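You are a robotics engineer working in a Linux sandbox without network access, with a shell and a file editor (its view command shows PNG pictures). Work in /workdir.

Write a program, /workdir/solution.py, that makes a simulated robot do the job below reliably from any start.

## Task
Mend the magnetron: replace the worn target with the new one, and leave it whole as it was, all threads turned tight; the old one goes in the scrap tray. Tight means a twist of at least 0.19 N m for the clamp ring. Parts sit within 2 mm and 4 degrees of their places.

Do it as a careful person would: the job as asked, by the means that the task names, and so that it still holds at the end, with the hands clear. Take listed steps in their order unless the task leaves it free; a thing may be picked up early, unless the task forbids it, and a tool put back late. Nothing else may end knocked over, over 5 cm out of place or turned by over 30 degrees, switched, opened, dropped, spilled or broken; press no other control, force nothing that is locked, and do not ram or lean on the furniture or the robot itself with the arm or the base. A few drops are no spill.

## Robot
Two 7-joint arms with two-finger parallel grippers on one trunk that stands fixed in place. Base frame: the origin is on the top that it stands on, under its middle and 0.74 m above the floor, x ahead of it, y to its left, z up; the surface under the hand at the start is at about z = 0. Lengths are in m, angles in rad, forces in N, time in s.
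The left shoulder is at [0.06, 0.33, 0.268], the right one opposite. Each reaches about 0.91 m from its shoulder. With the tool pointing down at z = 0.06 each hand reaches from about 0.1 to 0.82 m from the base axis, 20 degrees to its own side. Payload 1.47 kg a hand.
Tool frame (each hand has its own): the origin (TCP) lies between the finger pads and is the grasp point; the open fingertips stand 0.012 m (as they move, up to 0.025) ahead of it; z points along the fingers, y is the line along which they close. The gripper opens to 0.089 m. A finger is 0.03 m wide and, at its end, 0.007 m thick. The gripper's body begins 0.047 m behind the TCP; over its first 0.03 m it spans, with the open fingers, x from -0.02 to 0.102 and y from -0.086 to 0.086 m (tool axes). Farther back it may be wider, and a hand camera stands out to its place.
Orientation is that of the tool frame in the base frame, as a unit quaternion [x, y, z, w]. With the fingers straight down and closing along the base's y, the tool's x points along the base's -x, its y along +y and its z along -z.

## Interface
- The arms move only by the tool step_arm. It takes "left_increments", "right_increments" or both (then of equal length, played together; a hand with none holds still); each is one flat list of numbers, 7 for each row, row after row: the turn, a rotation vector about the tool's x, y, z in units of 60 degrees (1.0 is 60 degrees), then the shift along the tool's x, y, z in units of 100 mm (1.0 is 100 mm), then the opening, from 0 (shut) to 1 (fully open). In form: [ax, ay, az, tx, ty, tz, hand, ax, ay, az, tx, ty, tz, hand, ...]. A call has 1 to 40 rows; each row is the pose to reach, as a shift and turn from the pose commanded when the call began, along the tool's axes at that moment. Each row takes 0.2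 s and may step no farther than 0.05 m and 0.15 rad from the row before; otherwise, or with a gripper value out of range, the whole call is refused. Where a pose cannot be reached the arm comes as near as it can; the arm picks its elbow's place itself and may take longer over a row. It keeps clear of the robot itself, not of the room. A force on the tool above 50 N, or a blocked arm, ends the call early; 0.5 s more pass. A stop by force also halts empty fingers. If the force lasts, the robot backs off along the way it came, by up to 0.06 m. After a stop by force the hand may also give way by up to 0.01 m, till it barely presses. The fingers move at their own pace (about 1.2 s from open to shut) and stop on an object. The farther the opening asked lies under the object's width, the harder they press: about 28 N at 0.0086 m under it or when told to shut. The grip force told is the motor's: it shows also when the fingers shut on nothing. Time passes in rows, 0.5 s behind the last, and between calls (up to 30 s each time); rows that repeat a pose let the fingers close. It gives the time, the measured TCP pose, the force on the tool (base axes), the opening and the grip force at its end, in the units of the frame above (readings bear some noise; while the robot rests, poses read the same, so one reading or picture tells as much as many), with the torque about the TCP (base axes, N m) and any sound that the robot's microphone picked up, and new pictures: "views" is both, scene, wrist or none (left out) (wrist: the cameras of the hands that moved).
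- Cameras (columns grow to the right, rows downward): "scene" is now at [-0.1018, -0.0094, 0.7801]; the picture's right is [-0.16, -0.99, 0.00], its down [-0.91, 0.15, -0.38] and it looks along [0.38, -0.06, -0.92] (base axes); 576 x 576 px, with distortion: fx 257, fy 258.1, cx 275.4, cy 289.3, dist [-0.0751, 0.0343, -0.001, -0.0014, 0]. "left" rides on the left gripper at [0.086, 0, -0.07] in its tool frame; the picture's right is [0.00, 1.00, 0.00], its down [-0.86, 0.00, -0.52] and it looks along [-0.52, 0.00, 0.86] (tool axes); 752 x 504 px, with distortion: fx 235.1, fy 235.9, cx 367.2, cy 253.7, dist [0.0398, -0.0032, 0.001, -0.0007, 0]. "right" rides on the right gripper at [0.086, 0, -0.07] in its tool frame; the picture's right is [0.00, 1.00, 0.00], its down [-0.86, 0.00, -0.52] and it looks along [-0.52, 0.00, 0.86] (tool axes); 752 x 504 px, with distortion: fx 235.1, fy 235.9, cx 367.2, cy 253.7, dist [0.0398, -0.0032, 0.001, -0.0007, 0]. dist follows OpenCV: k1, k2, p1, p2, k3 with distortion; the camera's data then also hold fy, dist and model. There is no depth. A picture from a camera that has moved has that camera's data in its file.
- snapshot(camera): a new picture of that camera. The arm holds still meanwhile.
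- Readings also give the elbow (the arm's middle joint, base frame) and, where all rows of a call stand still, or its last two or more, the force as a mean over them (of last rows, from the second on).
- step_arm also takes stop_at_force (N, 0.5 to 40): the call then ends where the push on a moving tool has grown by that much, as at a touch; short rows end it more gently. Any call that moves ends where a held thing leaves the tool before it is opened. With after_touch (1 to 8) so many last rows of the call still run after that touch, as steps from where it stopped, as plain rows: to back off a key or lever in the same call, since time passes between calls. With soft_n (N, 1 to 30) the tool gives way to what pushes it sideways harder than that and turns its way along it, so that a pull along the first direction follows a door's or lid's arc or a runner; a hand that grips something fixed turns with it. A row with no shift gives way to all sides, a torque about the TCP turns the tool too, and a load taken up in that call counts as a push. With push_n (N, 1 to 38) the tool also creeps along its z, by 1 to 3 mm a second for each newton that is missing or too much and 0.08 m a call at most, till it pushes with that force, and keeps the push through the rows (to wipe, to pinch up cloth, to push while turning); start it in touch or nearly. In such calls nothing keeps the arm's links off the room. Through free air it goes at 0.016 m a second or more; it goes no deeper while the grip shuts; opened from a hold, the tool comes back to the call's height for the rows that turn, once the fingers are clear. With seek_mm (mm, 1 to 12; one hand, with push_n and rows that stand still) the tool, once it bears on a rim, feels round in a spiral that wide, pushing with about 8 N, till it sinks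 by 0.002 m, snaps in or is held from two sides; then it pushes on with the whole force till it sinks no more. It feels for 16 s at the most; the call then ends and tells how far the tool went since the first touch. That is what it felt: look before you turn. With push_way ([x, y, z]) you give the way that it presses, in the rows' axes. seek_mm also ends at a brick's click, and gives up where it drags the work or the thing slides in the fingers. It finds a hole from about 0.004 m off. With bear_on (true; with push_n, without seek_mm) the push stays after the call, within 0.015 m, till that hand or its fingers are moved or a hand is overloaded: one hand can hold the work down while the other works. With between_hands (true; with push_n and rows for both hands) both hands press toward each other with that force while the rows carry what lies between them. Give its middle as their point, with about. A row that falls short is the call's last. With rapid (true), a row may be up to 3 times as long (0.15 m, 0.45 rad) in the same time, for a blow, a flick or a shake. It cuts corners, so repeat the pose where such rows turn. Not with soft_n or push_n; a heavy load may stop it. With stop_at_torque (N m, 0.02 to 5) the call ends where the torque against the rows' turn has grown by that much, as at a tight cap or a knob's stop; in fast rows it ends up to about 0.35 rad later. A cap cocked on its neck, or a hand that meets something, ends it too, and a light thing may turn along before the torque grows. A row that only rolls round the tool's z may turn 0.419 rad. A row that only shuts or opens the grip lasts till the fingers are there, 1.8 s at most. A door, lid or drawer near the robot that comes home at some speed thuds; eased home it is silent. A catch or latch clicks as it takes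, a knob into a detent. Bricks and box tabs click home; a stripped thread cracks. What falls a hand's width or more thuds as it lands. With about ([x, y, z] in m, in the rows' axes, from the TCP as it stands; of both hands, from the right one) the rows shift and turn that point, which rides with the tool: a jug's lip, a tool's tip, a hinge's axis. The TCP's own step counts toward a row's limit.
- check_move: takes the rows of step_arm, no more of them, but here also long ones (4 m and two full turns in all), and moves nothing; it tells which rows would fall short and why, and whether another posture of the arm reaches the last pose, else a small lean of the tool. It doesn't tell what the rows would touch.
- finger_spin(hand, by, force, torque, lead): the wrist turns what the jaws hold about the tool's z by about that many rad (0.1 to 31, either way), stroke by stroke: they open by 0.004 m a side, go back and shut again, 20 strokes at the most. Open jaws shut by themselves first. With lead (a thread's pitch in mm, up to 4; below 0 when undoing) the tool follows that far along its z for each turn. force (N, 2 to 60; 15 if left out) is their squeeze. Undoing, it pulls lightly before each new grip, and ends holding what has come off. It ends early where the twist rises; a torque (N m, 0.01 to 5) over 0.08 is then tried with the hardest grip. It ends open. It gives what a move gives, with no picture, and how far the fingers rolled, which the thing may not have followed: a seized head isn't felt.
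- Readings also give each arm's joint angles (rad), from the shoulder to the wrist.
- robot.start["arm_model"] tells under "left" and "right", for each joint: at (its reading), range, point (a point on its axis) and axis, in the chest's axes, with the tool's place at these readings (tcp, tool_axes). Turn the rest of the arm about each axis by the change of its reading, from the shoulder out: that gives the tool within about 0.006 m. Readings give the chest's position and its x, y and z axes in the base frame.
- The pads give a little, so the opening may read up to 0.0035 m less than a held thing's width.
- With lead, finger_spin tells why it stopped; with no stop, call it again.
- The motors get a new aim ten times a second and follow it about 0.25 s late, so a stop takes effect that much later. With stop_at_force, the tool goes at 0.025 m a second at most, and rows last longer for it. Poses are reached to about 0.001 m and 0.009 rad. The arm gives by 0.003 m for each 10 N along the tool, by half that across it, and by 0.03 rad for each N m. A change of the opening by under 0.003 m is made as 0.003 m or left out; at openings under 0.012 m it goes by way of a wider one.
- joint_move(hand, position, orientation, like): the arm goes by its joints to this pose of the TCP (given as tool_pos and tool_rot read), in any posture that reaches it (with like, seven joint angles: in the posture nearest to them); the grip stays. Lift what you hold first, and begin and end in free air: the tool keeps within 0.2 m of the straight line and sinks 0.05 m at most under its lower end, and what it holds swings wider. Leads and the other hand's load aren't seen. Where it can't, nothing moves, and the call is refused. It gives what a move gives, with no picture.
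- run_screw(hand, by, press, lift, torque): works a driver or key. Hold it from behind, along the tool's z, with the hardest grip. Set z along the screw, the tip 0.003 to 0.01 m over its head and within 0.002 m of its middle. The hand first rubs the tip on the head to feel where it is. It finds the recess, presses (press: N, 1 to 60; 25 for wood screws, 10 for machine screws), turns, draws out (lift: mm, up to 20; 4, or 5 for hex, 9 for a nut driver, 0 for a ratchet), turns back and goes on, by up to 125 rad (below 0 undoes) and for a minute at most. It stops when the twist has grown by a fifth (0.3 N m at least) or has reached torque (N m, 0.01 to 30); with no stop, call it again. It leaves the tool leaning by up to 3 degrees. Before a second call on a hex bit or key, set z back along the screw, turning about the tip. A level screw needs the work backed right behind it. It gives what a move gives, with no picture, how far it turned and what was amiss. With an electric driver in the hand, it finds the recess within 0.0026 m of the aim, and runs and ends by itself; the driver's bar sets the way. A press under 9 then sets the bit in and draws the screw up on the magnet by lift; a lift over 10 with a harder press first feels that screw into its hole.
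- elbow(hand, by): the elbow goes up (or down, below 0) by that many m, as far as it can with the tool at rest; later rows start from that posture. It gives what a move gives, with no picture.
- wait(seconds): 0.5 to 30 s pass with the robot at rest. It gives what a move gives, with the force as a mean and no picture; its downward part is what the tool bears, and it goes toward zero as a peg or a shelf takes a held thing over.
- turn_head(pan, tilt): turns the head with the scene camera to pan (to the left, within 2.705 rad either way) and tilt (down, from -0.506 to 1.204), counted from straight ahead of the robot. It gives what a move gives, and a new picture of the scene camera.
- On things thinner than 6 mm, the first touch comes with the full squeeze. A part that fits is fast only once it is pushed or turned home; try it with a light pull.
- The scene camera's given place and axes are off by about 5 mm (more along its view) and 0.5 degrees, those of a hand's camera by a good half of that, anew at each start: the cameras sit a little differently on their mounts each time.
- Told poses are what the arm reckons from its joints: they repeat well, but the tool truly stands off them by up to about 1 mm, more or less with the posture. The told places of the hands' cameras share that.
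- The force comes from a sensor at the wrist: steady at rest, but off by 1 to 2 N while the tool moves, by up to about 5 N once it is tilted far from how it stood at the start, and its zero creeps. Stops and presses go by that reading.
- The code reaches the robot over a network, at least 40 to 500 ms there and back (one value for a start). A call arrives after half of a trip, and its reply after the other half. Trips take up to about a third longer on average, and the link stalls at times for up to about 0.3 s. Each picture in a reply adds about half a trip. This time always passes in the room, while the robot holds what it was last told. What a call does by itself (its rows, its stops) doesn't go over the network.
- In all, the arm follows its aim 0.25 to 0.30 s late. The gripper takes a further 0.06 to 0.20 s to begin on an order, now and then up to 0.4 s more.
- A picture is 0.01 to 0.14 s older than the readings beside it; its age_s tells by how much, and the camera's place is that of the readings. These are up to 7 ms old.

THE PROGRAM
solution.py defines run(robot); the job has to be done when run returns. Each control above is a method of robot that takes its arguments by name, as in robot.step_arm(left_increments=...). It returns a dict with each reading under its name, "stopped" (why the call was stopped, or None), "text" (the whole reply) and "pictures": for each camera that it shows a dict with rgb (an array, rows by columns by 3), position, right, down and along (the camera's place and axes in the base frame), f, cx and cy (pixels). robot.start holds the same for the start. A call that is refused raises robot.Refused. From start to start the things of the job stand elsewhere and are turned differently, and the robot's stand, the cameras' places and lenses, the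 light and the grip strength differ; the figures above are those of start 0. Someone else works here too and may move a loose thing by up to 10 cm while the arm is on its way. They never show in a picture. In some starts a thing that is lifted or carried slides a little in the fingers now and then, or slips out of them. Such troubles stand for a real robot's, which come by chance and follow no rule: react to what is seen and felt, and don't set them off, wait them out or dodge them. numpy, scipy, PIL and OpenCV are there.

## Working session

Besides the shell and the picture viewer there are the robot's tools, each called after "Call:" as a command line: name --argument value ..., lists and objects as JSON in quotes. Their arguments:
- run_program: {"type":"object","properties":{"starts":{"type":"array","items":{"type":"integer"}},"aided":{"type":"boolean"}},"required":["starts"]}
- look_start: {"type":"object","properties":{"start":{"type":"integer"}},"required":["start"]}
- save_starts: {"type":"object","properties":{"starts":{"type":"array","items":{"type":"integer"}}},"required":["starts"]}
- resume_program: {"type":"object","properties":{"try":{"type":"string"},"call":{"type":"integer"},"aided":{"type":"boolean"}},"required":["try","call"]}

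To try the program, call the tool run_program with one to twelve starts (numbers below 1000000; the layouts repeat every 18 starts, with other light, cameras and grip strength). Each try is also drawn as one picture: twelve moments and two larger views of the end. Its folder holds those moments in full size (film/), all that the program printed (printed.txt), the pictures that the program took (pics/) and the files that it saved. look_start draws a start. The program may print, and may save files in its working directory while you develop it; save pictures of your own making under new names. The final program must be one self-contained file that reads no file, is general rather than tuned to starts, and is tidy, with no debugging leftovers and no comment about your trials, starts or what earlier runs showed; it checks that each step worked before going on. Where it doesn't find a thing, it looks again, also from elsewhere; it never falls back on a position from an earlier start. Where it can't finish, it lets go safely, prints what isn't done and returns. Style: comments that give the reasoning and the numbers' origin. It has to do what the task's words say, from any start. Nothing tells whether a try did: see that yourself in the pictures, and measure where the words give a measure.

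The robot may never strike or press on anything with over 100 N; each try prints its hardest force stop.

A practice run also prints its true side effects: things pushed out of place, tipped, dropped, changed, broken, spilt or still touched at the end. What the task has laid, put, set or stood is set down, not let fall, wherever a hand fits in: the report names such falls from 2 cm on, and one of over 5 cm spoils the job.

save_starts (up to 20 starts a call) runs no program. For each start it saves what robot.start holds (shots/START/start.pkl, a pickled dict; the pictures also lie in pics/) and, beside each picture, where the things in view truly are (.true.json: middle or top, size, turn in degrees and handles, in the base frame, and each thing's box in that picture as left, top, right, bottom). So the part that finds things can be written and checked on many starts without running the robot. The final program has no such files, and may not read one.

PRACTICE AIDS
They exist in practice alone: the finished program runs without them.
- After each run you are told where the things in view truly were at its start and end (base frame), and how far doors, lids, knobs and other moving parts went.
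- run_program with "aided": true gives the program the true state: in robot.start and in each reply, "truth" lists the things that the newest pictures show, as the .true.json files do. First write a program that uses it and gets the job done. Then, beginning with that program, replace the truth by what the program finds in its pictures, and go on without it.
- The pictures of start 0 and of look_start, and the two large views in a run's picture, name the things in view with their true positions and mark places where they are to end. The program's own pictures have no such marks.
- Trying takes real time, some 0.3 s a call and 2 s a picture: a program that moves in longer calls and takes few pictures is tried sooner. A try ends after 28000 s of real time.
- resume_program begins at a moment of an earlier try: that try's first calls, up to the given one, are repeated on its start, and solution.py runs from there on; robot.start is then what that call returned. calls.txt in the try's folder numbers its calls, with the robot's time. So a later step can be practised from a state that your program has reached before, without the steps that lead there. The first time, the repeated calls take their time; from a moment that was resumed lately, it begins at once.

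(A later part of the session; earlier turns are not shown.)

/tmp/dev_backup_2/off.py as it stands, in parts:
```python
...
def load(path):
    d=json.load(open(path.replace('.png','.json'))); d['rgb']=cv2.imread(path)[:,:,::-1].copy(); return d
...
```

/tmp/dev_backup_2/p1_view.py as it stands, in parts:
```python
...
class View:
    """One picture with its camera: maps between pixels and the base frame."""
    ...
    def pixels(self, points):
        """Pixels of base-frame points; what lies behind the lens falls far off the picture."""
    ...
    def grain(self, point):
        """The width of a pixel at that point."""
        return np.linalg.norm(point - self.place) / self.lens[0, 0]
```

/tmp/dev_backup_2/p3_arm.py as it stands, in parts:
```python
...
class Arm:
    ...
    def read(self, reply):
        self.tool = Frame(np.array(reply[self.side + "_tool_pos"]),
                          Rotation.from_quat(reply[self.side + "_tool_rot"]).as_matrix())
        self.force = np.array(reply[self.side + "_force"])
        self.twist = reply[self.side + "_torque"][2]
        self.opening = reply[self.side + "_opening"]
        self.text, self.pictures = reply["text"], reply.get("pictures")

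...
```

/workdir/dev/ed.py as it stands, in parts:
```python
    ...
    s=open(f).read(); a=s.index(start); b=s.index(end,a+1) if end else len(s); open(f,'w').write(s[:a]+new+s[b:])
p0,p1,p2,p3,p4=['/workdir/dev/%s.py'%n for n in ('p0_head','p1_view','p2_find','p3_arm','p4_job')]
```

Call:
run_program --starts '[3,5,6,7,9,11,12,13]' --aided true

```text
start 3: the program crashed; ended at 272 s after 144 calls; force stops 0; side effects: none; picture: runs/018_start3/film.png
truly, at the start (base frame, m): new target middle [0.21, 0.013, 0.023], turned -79.0 degrees; clamp ring middle [0.15, 0.2, 0.121], turned -90.0 degrees; ground shield middle [0.15, 0.2, 0.11], turned -90.0 degrees; worn target middle [0.15, 0.2, 0.123], turned -90.0 degrees; scrap top [0.19, 0.44, 0.004], turned -90.0 degrees; leaflet middle [0.443, 0.252, 0.133], turned -97.0 degrees; target rest middle [0.207, 0.012, 0.009], turned -79.0 degrees; scrap tray middle [0.19, 0.44, 0.011], turned -90.0 degrees
truly, at the end (base frame, m): new target middle [0.209, 0.011, 0.023], turned -79.0 degrees; clamp ring middle [0.151, 0.195, 0.127], turned 12.0 degrees; ground shield middle [0.228, 0.057, 0.029], turned -85.0 degrees; worn target middle [0.15, 0.2, 0.123], turned -90.0 degrees; scrap top [0.19, 0.44, 0.004], turned -90.0 degrees; target rest middle [0.205, 0.008, 0.009], turned -79.0 degrees; scrap tray middle [0.19, 0.44, 0.011], turned -90.0 degrees; leaflet middle [0.443, 0.252, 0.133], turned -97.0 degrees
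Traceback (most recent call last):
  File "solution.py", line 1290, in run
    job.fetch(job.worn); safe(job.worn)
    ~~~~~~~~~^^^^^^^^^^
  File "solution.py", line 865, in fetch
    raise Trouble("neither arm reaches the %s" % part.name)
<run_path>.Trouble: neither arm reaches the worn target

start 5: the program ran to its end; ended at 461 s after 251 calls; force stops 0; side effects: mg worn was dropped, not set down; picture: runs/018_start5/film.png
truly, at the start (base frame, m): new target middle [0.212, -0.032, 0.023], turned -84.0 degrees; clamp ring middle [0.15, 0.2, 0.121], turned -90.0 degrees; ground shield middle [0.15, 0.2, 0.11], turned -90.0 degrees; worn target middle [0.15, 0.2, 0.123], turned -90.0 degrees; scrap top [0.19, 0.44, 0.004], turned -90.0 degrees; leaflet middle [0.439, 0.276, 0.133], turned -76.0 degrees; target rest middle [0.209, -0.032, 0.009], turned -84.0 degrees
truly, at the end (base frame, m): new target middle [0.174, 0.105, 0.005], turned -153.0 degrees; clamp ring middle [0.221, 0.024, 0.014], turned 52.0 degrees; ground shield middle [0.375, -0.014, 0.025], turned 167.0 degrees; worn target middle [0.235, 0.15, 0.005], turned -44.0 degrees; scrap top [0.19, 0.44, 0.004], turned -90.0 degrees; target rest middle [0.209, -0.033, 0.009], turned -84.0 degrees; leaflet middle [0.451, 0.283, 0.133], turned -72.0 degrees; scrap tray middle [0.19, 0.44, 0.011], turned -90.0 degrees

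start 6: the program ran to its end; ended at 395 s after 230 calls; force stops 0; side effects: mg worn was dropped, not set down; picture: runs/018_start6/film.png
truly, at the start (base frame, m): new target middle [0.198, -0.059, 0.023], turned -103.0 degrees; clamp ring middle [0.15, 0.2, 0.121], turned -90.0 degrees; ground shield middle [0.15, 0.2, 0.11], turned -90.0 degrees; worn target middle [0.15, 0.2, 0.123], turned -90.0 degrees; leaflet middle [0.413, 0.255, 0.133], turned -79.0 degrees; vacuum fitting middle [0.552, 0.644, 0.02], turned -93.0 degrees; swab tub middle [0.548, 0.738, 0.069], turned -93.0 degrees; scrap tray middle [0.19, 0.44, 0.011], turned -90.0 degrees; target rest middle [0.195, -0.058, 0.009], turned -103.0 degrees
truly, at the end (base frame, m): new target middle [0.181, 0.023, 0.005], turned -130.0 degrees; clamp ring middle [0.247, 0.11, 0.025], turned 83.0 degrees; ground shield middle [0.259, 0.031, 0.029], turned 19.0 degrees; worn target middle [0.214, 0.077, 0.005], turned 123.0 degrees; scrap top [0.19, 0.44, 0.004], turned -90.0 degrees; target rest middle [0.195, -0.058, 0.009], turned -103.0 degrees; leaflet middle [0.413, 0.255, 0.133], turned -79.0 degrees; scrap tray middle [0.19, 0.44, 0.011], turned -90.0 degrees

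start 7: the program ran to its end; ended at 346 s after 195 calls; force stops 0; side effects: mg worn was dropped, not set down; picture: runs/018_start7/film.png
truly, at the start (base frame, m): new target middle [0.2, 0.036, 0.023], turned -78.0 degrees; clamp ring middle [0.15, 0.2, 0.121], turned -90.0 degrees; ground shield middle [0.15, 0.2, 0.11], turned -90.0 degrees; worn target middle [0.15, 0.2, 0.123], turned -90.0 degrees; scrap top [0.19, 0.44, 0.004], turned -90.0 degrees; leaflet middle [0.439, 0.278, 0.133], turned -100.0 degrees; target rest middle [0.198, 0.035, 0.009], turned -78.0 degrees; swab tub middle [0.548, 0.738, 0.069], turned -93.0 degrees; scrap tray middle [0.19, 0.44, 0.011], turned -90.0 degrees; vacuum fitting middle [0.552, 0.644, 0.02], turned -93.0 degrees
truly, at the end (base frame, m): new target middle [0.183, 0.087, 0.005], turned -99.0 degrees; clamp ring middle [0.221, 0.157, 0.015], turned 115.0 degrees; ground shield middle [0.263, 0.039, 0.025], turned 161.0 degrees; worn target middle [0.224, 0.079, 0.01], turned -112.0 degrees; scrap top [0.19, 0.44, 0.004], turned -90.0 degrees; target rest middle [0.198, 0.026, 0.009], turned -81.0 degrees; leaflet middle [0.439, 0.278, 0.133], turned -100.0 degrees; scrap tray middle [0.19, 0.44, 0.011], turned -90.0 degrees

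start 9: the program ran to its end; ended at 391 s after 226 calls; force stops 0; side effects: mg worn was dropped, not set down; picture: runs/018_start9/film.png
truly, at the start (base frame, m): new target middle [0.184, 0.054, 0.023], turned -75.0 degrees; clamp ring middle [0.15, 0.2, 0.121], turned -90.0 degrees; ground shield middle [0.15, 0.2, 0.11], turned -90.0 degrees; worn target middle [0.15, 0.2, 0.123], turned -90.0 degrees; scrap top [0.19, 0.44, 0.004], turned -90.0 degrees; leaflet middle [0.406, 0.26, 0.133], turned -101.0 degrees; target rest middle [0.181, 0.053, 0.009], turned -75.0 degrees; swab tub middle [0.548, 0.738, 0.069], turned -93.0 degrees; vacuum fitting middle [0.552, 0.644, 0.02], turned -93.0 degrees; scrap tray middle [0.19, 0.44, 0.011], turned -90.0 degrees
truly, at the end (base frame, m):

start 11: the program ran to its end; ended at 356 s after 214 calls; force stops 0; side effects: mg worn was dropped, not set down; picture: runs/018_start11/film.png
truly, at the start (base frame, m): new target middle [0.155, -0.049, 0.023], turned -65.0 degrees; clamp ring middle [0.15, 0.2, 0.121], turned -90.0 degrees; ground shield middle [0.15, 0.2, 0.11], turned -90.0 degrees; worn target middle [0.15, 0.2, 0.123], turned -90.0 degrees; scrap top [0.19, 0.44, 0.004], turned -90.0 degrees; leaflet middle [0.419, 0.253, 0.133], turned -96.0 degrees; scrap tray middle [0.19, 0.44, 0.011], turned -90.0 degrees; vacuum fitting middle [0.552, 0.644, 0.02], turned -93.0 degrees; swab tub middle [0.548, 0.738, 0.069], turned -93.0 degrees
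truly, at the end (base frame, m):

start 12: the program ran to its end; ended at 500 s after 256 calls; force stops 0; side effects: mg worn was dropped, not set down; picture: runs/018_start12/film.png
truly, at the start (base frame, m): new target middle [0.273, -0.355, 0.023], turned -93.0 degrees; clamp ring middle [0.15, -0.2, 0.121], turned -90.0 degrees; ground shield middle [0.15, -0.2, 0.11], turned -90.0 degrees; worn target middle [0.15, -0.2, 0.123], turned -90.0 degrees; scrap top [0.19, 0.04, 0.004], turned -90.0 degrees; leaflet middle [0.467, -0.257, 0.133], turned -100.0 degrees; target rest middle [0.27, -0.355, 0.009], turned -93.0 degrees; scrap tray middle [0.19, 0.04, 0.011], turned -90.0 degrees
truly, at the end (base frame, m): new target middle [0.198, -0.281, 0.011], turned 55.0 degrees; clamp ring middle [0.378, -0.092, 0.009], turned -142.0 degrees; ground shield middle [0.262, -0.283, 0.029], turned 117.0 degrees; worn target middle [0.339, -0.023, 0.005], turned 125.0 degrees; scrap top [0.19, 0.04, 0.004], turned -90.0 degrees; target rest middle [0.271, -0.357, 0.009], turned -92.0 degrees; leaflet middle [0.469, -0.257, 0.133], turned -101.0 degrees; scrap tray middle [0.19, 0.04, 0.011], turned -90.0 degrees

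start 13: the program ran to its end; ended at 459 s after 221 calls; force stops 0; side effects: none; picture: runs/018_start13/film.png
truly, at the start (base frame, m): new target middle [0.16, 0.031, 0.023], turned -62.0 degrees; clamp ring middle [0.15, 0.2, 0.121], turned -90.0 degrees; ground shield middle [0.15, 0.2, 0.11], turned -90.0 degrees; worn target middle [0.15, 0.2, 0.123], turned -90.0 degrees; scrap top [0.19, 0.44, 0.004], turned -90.0 degrees; leaflet middle [0.463, 0.3, 0.133], turned -95.0 degrees; target rest middle [0.158, 0.03, 0.009], turned -62.0 degrees; vacuum fitting middle [0.552, 0.644, 0.02], turned -93.0 degrees; scrap tray middle [0.19, 0.44, 0.011], turned -90.0 degrees; swab tub middle [0.548, 0.738, 0.069], turned -93.0 degrees
truly, at the end (base frame, m): new target middle [0.206, 0.033, 0.01], turned -28.0 degrees; clamp ring middle [0.301, 0.161, 0.009], turned 47.0 degrees; ground shield middle [0.345, -0.031, 0.029], turned 97.0 degrees; worn target middle [0.259, -0.121, 0.005], turned 160.0 degrees; scrap top [0.19, 0.44, 0.004], turned -90.0 degrees; target rest middle [0.154, 0.029, 0.009], turned -63.0 degrees; leaflet middle [0.463, 0.3, 0.133], turned -95.0 degrees; scrap tray middle [0.19, 0.44, 0.011], turned -90.0 degrees
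```

```bash
cd /workdir && for d in runs/018_start*; do echo "### $d"; grep -h "^DROP\|^LANDED\|^ENDED\|^!!" $d/log.txt | sed 's/TRUE@[0-9]* [a-z ]*\[/[/' | cut -c1-170 | awk '/^DROP/{printf "%s  ", $0; next}{sub(/^LANDED [a-z ]*/,"-> ");print}'; done
```

```text
### runs/018_start11
DROP shield outward row r 90.6 z 182.5  -> [0.347, -0.086, 0.026] yaw 85.0 tilt 177 from axis 347.4
DROP ring outward row r 157.3 z 93.1  -> [0.15, 0.2, 0.121] yaw -90.0 tilt 0 from axis 0.4
ENDED Trouble('the ring has been moved')
DROP worn target outward row r 158.7 z 139.6  -> [0.15, 0.2, 0.123] yaw -90.0 tilt 0 from axis 0.4
ENDED Trouble('the worn target has been moved')
DROP new target inward row r 141.7 z 116.3  -> [0.155, -0.049, 0.023] yaw -65.0 tilt 0 from axis 249.0
ENDED Lost('the new target is not in sight')
### runs/018_start12
DROP shield outward row r 78.2 z 174.7  -> [0.257, -0.286, 0.029] yaw 123.0 tilt 90 from axis 137.8
DROP ring outward row r 47.2 z 169.2  -> [0.378, -0.092, 0.009] yaw -142.0 tilt 180 from axis 253.0
DROP worn target outward row r 118.2 z 143.4  -> [0.23, -0.119, 0.005] yaw -53.0 tilt 0 from axis 114.5
DROP worn target inward row r 87.7 z 102.1  -> [0.258, -0.13, 0.005] yaw -57.0 tilt 0 from axis 129.4
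DROP worn target outward row r 24.0 z 164.0  -> [0.339, -0.023, 0.005] yaw 125.0 tilt 180 from axis 259.6
DROP new target inward row r 90.0 z 144.8  -> [0.198, -0.281, 0.011] yaw 55.0 tilt 20 from axis 94.4
### runs/018_start13
DROP shield outward row r 56.3 z 187.3  -> [0.345, -0.031, 0.029] yaw 97.0 tilt 90 from axis 302.5
DROP ring outward row r 135.0 z 143.9  -> [0.284, 0.153, 0.009] yaw 31.0 tilt 0 from axis 142.2
ENDED Trouble('no way')
DROP worn target outward row r 194.4 z 123.6  -> [0.272, 0.042, 0.005] yaw -80.0 tilt 180 from axis 199.8
ENDED Trouble('no way')
ENDED Trouble('the new target has been moved')
### runs/018_start3
DROP shield outward row r 167.2 z 185.7  -> [0.228, 0.057, 0.029] yaw -85.0 tilt 10 from axis 163.1
DROP ring outward row r 33.4 z 171.8  -> [0.151, 0.195, 0.127] yaw 12.0 tilt 24 from axis 5.3
### runs/018_start5
DROP shield outward row r 42.1 z 187.6  -> [0.375, -0.014, 0.025] yaw 167.0 tilt 180 from axis 310.7
DROP ring outward row r 128.2 z 124.8  -> [0.246, 0.128, 0.009] yaw 26.0 tilt 0 from axis 120.2
DROP ring inward row r 120.1 z 48.5  -> [0.266, 0.143, 0.009] yaw 26.0 tilt 0 from axis 129.4
DROP ring outward row r 134.6 z 120.9  -> [0.221, 0.024, 0.014] yaw 52.0 tilt 168 from axis 190.1
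DROP worn target outward row r 90.2 z 138.7  -> [0.235, 0.15, 0.005] yaw -44.0 tilt 0 from axis 98.8
ENDED Trouble('neither arm reaches the worn target')
DROP new target inward row r 92.7 z 141.8  -> [0.174, 0.105, 0.005] yaw -153.0 tilt 0 from axis 98.3
ENDED Trouble('neither arm reaches the new target')
### runs/018_start6
DROP shield outward row r 160.3 z 115.1  -> [0.259, 0.03, 0.029] yaw 19.0 tilt 90 from axis 202.0
DROP ring outward row r 143.4 z 148.8  -> [0.243, 0.078, 0.009] yaw 19.0 tilt 0 from axis 153.4
DROP ring inward row r 104.7 z 130.5  -> [0.243, 0.115, 0.025] yaw 56.0 tilt 90 from axis 126.1
DROP worn target outward row r 80.2 z 157.1  -> [0.214, 0.077, 0.005] yaw 123.0 tilt 180 from axis 138.7
ENDED Trouble('neither arm reaches the worn target')
DROP new target inward row r 175.3 z 103.9  -> [0.181, 0.023, 0.005] yaw -130.0 tilt 0 from axis 179.7
ENDED Trouble('the new target has been moved')
### runs/018_start7
DROP shield outward row r 57.0 z 187.5  -> [0.263, 0.039, 0.025] yaw 161.0 tilt 180 from axis 196.4
DROP ring outward row r 46.7 z 169.9  -> [0.215, 0.154, 0.016] yaw 111.0 tilt 162 from axis 79.2
DROP worn target outward row r 84.0 z 153.5  -> [0.224, 0.079, 0.01] yaw -112.0 tilt 18 from axis 141.6
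DROP new target inward row r 110.1 z 114.3  -> [0.183, 0.087, 0.005] yaw -99.0 tilt 0 from axis 117.7
ENDED Trouble('neither arm reaches the new target')
### runs/018_start9
DROP shield outward row r 147.2 z 199.5  -> [0.15, 0.199, 0.126] yaw -90.0 tilt 0 from axis 1.2
ENDED Trouble('the shield has been moved')
DROP ring outward row r 41.6 z 172.9  -> [0.15, 0.2, 0.121] yaw -90.0 tilt 0 from axis 0.7
ENDED Trouble('the ring has been moved')
DROP worn target outward row r 81.4 z 158.6  -> [0.15, 0.2, 0.123] yaw -90.0 tilt 0 from axis 0.7
ENDED Lost('the worn target is not in sight')
DROP new target inward row r 75.4 z 144.3  -> [0.184, 0.054, 0.023] yaw -75.0 tilt 0 from axis 150.0
ENDED Trouble('the new target has been moved')
```

```bash
cd /workdir && cat > dev/crops.py <<'EOF'
import sys, glob, pickle, numpy as np, cv2
src=''.join(open('/workdir/dev/%s.py'%n).read() for n in ('p0_head','p1_view'))
exec(src)
names={'shield': 'ground shield', 'ring': 'clamp ring'}
tiles=[]
for f in sys.argv[2:]:
    d=pickle.load(open(f,'rb')); v=View(d['picture']); t=d['truth'][names.get(d['part'],d['part'])]
    u=v.pixels(np.array(t['centre'])); h=int(0.06/v.grain(np.array(t['centre'])))
    img=cv2.copyMakeBorder(np.asarray(d['picture']['rgb']),300,300,300,300,cv2.BORDER_CONSTANT)
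    if not (0<u[0]<752 and 0<u[1]<504): continue
    x,y=int(u[0])+300,int(u[1])+300
    c=cv2.resize(img[y-h:y+h,x-h:x+h],(240,240),interpolation=cv2.INTER_CUBIC)
    cv2.putText(c,'%s %s t%s y%d'%(f.split('/')[1][9:],f.split('drop_')[1][:-4],t['tilt'],t['yaw']),(2,12),0,0.42,(255,255,0),1)
    tiles.append(c)
while len(tiles)%6: tiles.append(tiles[0]*0)
cv2.imwrite(sys.argv[1],np.vstack([np.hstack(tiles[i:i+6]) for i in range(0,len(tiles),6)])[...,::-1])
EOF
python3 dev/crops.py /tmp/a.png $(ls runs/018_start{3,5,6,7,12,13,11}/drop_shield*.pkl)
```

```text
(no output)
```

View /tmp/a.png

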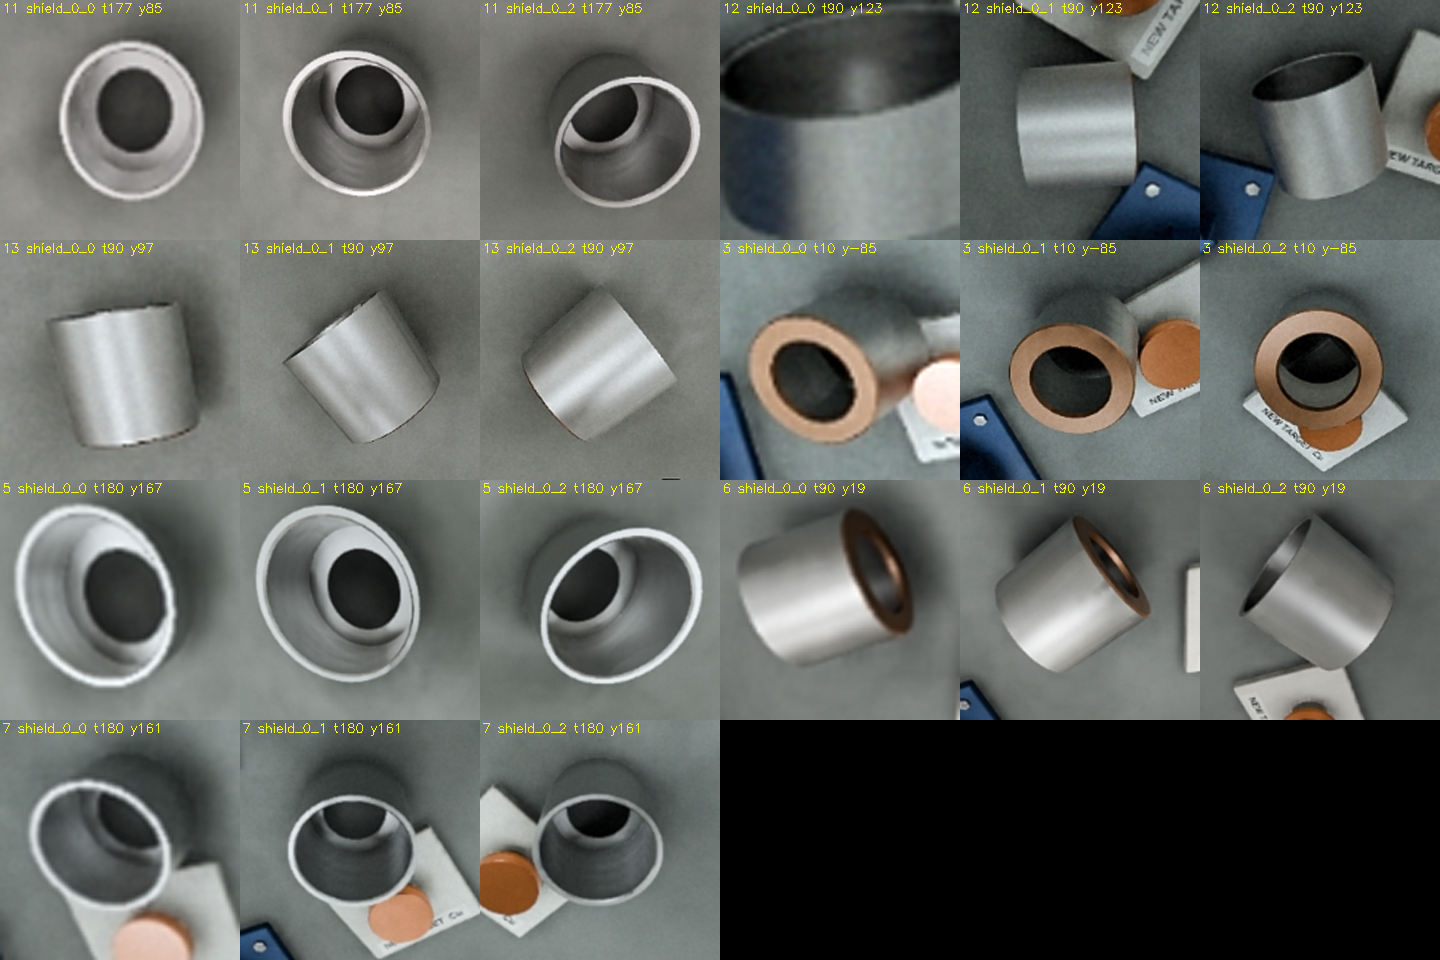

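View /workdir/runs/018_start9/film.png

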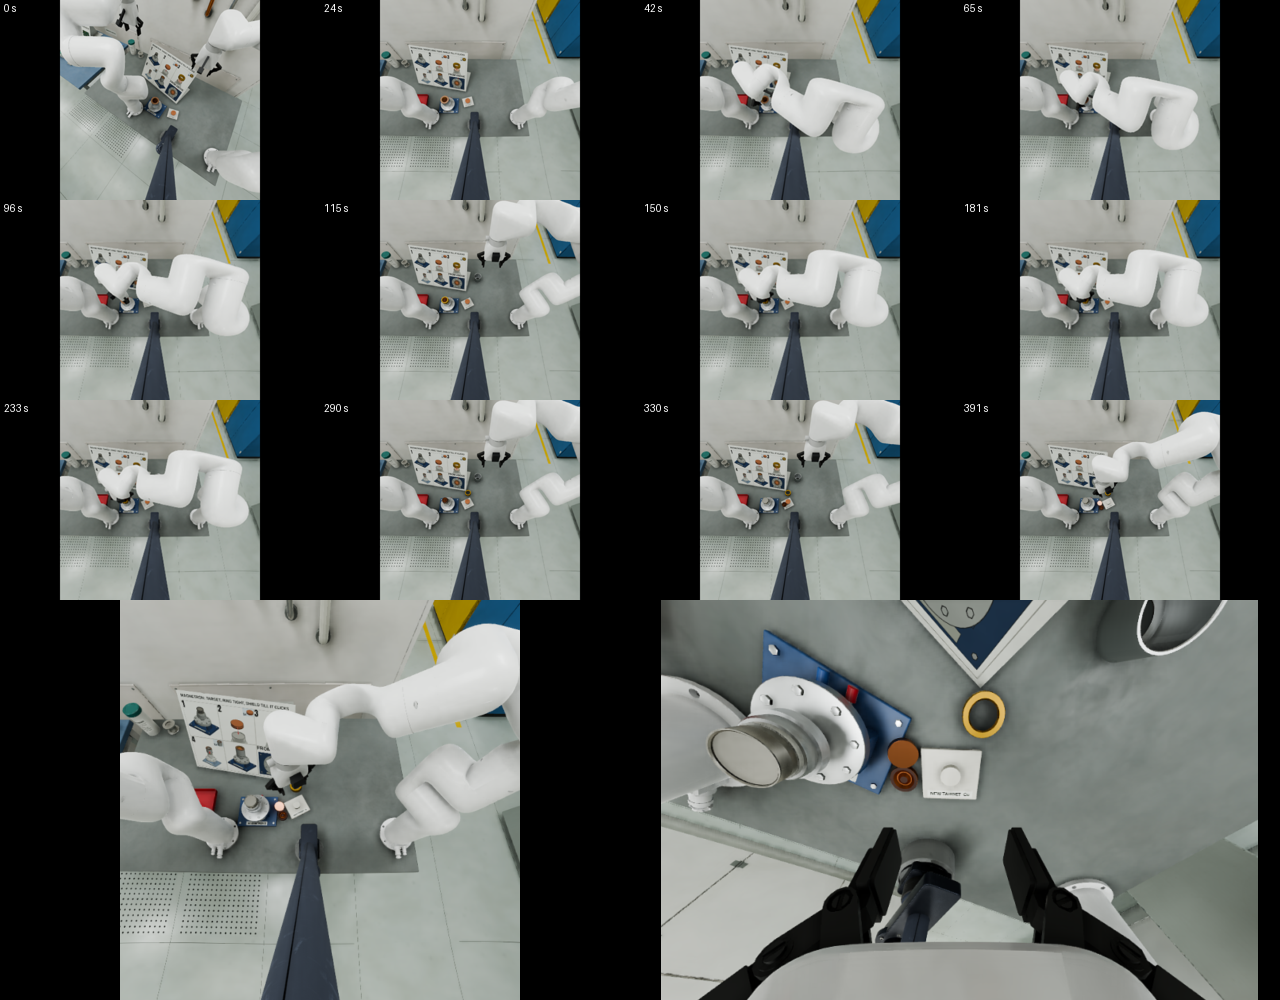

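```bash
cd /workdir && python3 dev/crops.py /tmp/a.png $(ls runs/018_start{3,5,6,7,12,13}/drop_ring_?_[12].pkl) $(ls runs/018_start{5,6,7,12,13}/drop_{worn,new}_?_1.pkl) 2>&1 | tail -3
```

```text
ls: cannot access 'runs/018_start12/drop_new_?_1.pkl': No such file or directory
ls: cannot access 'runs/018_start13/drop_new_?_1.pkl': No such file or directory
```

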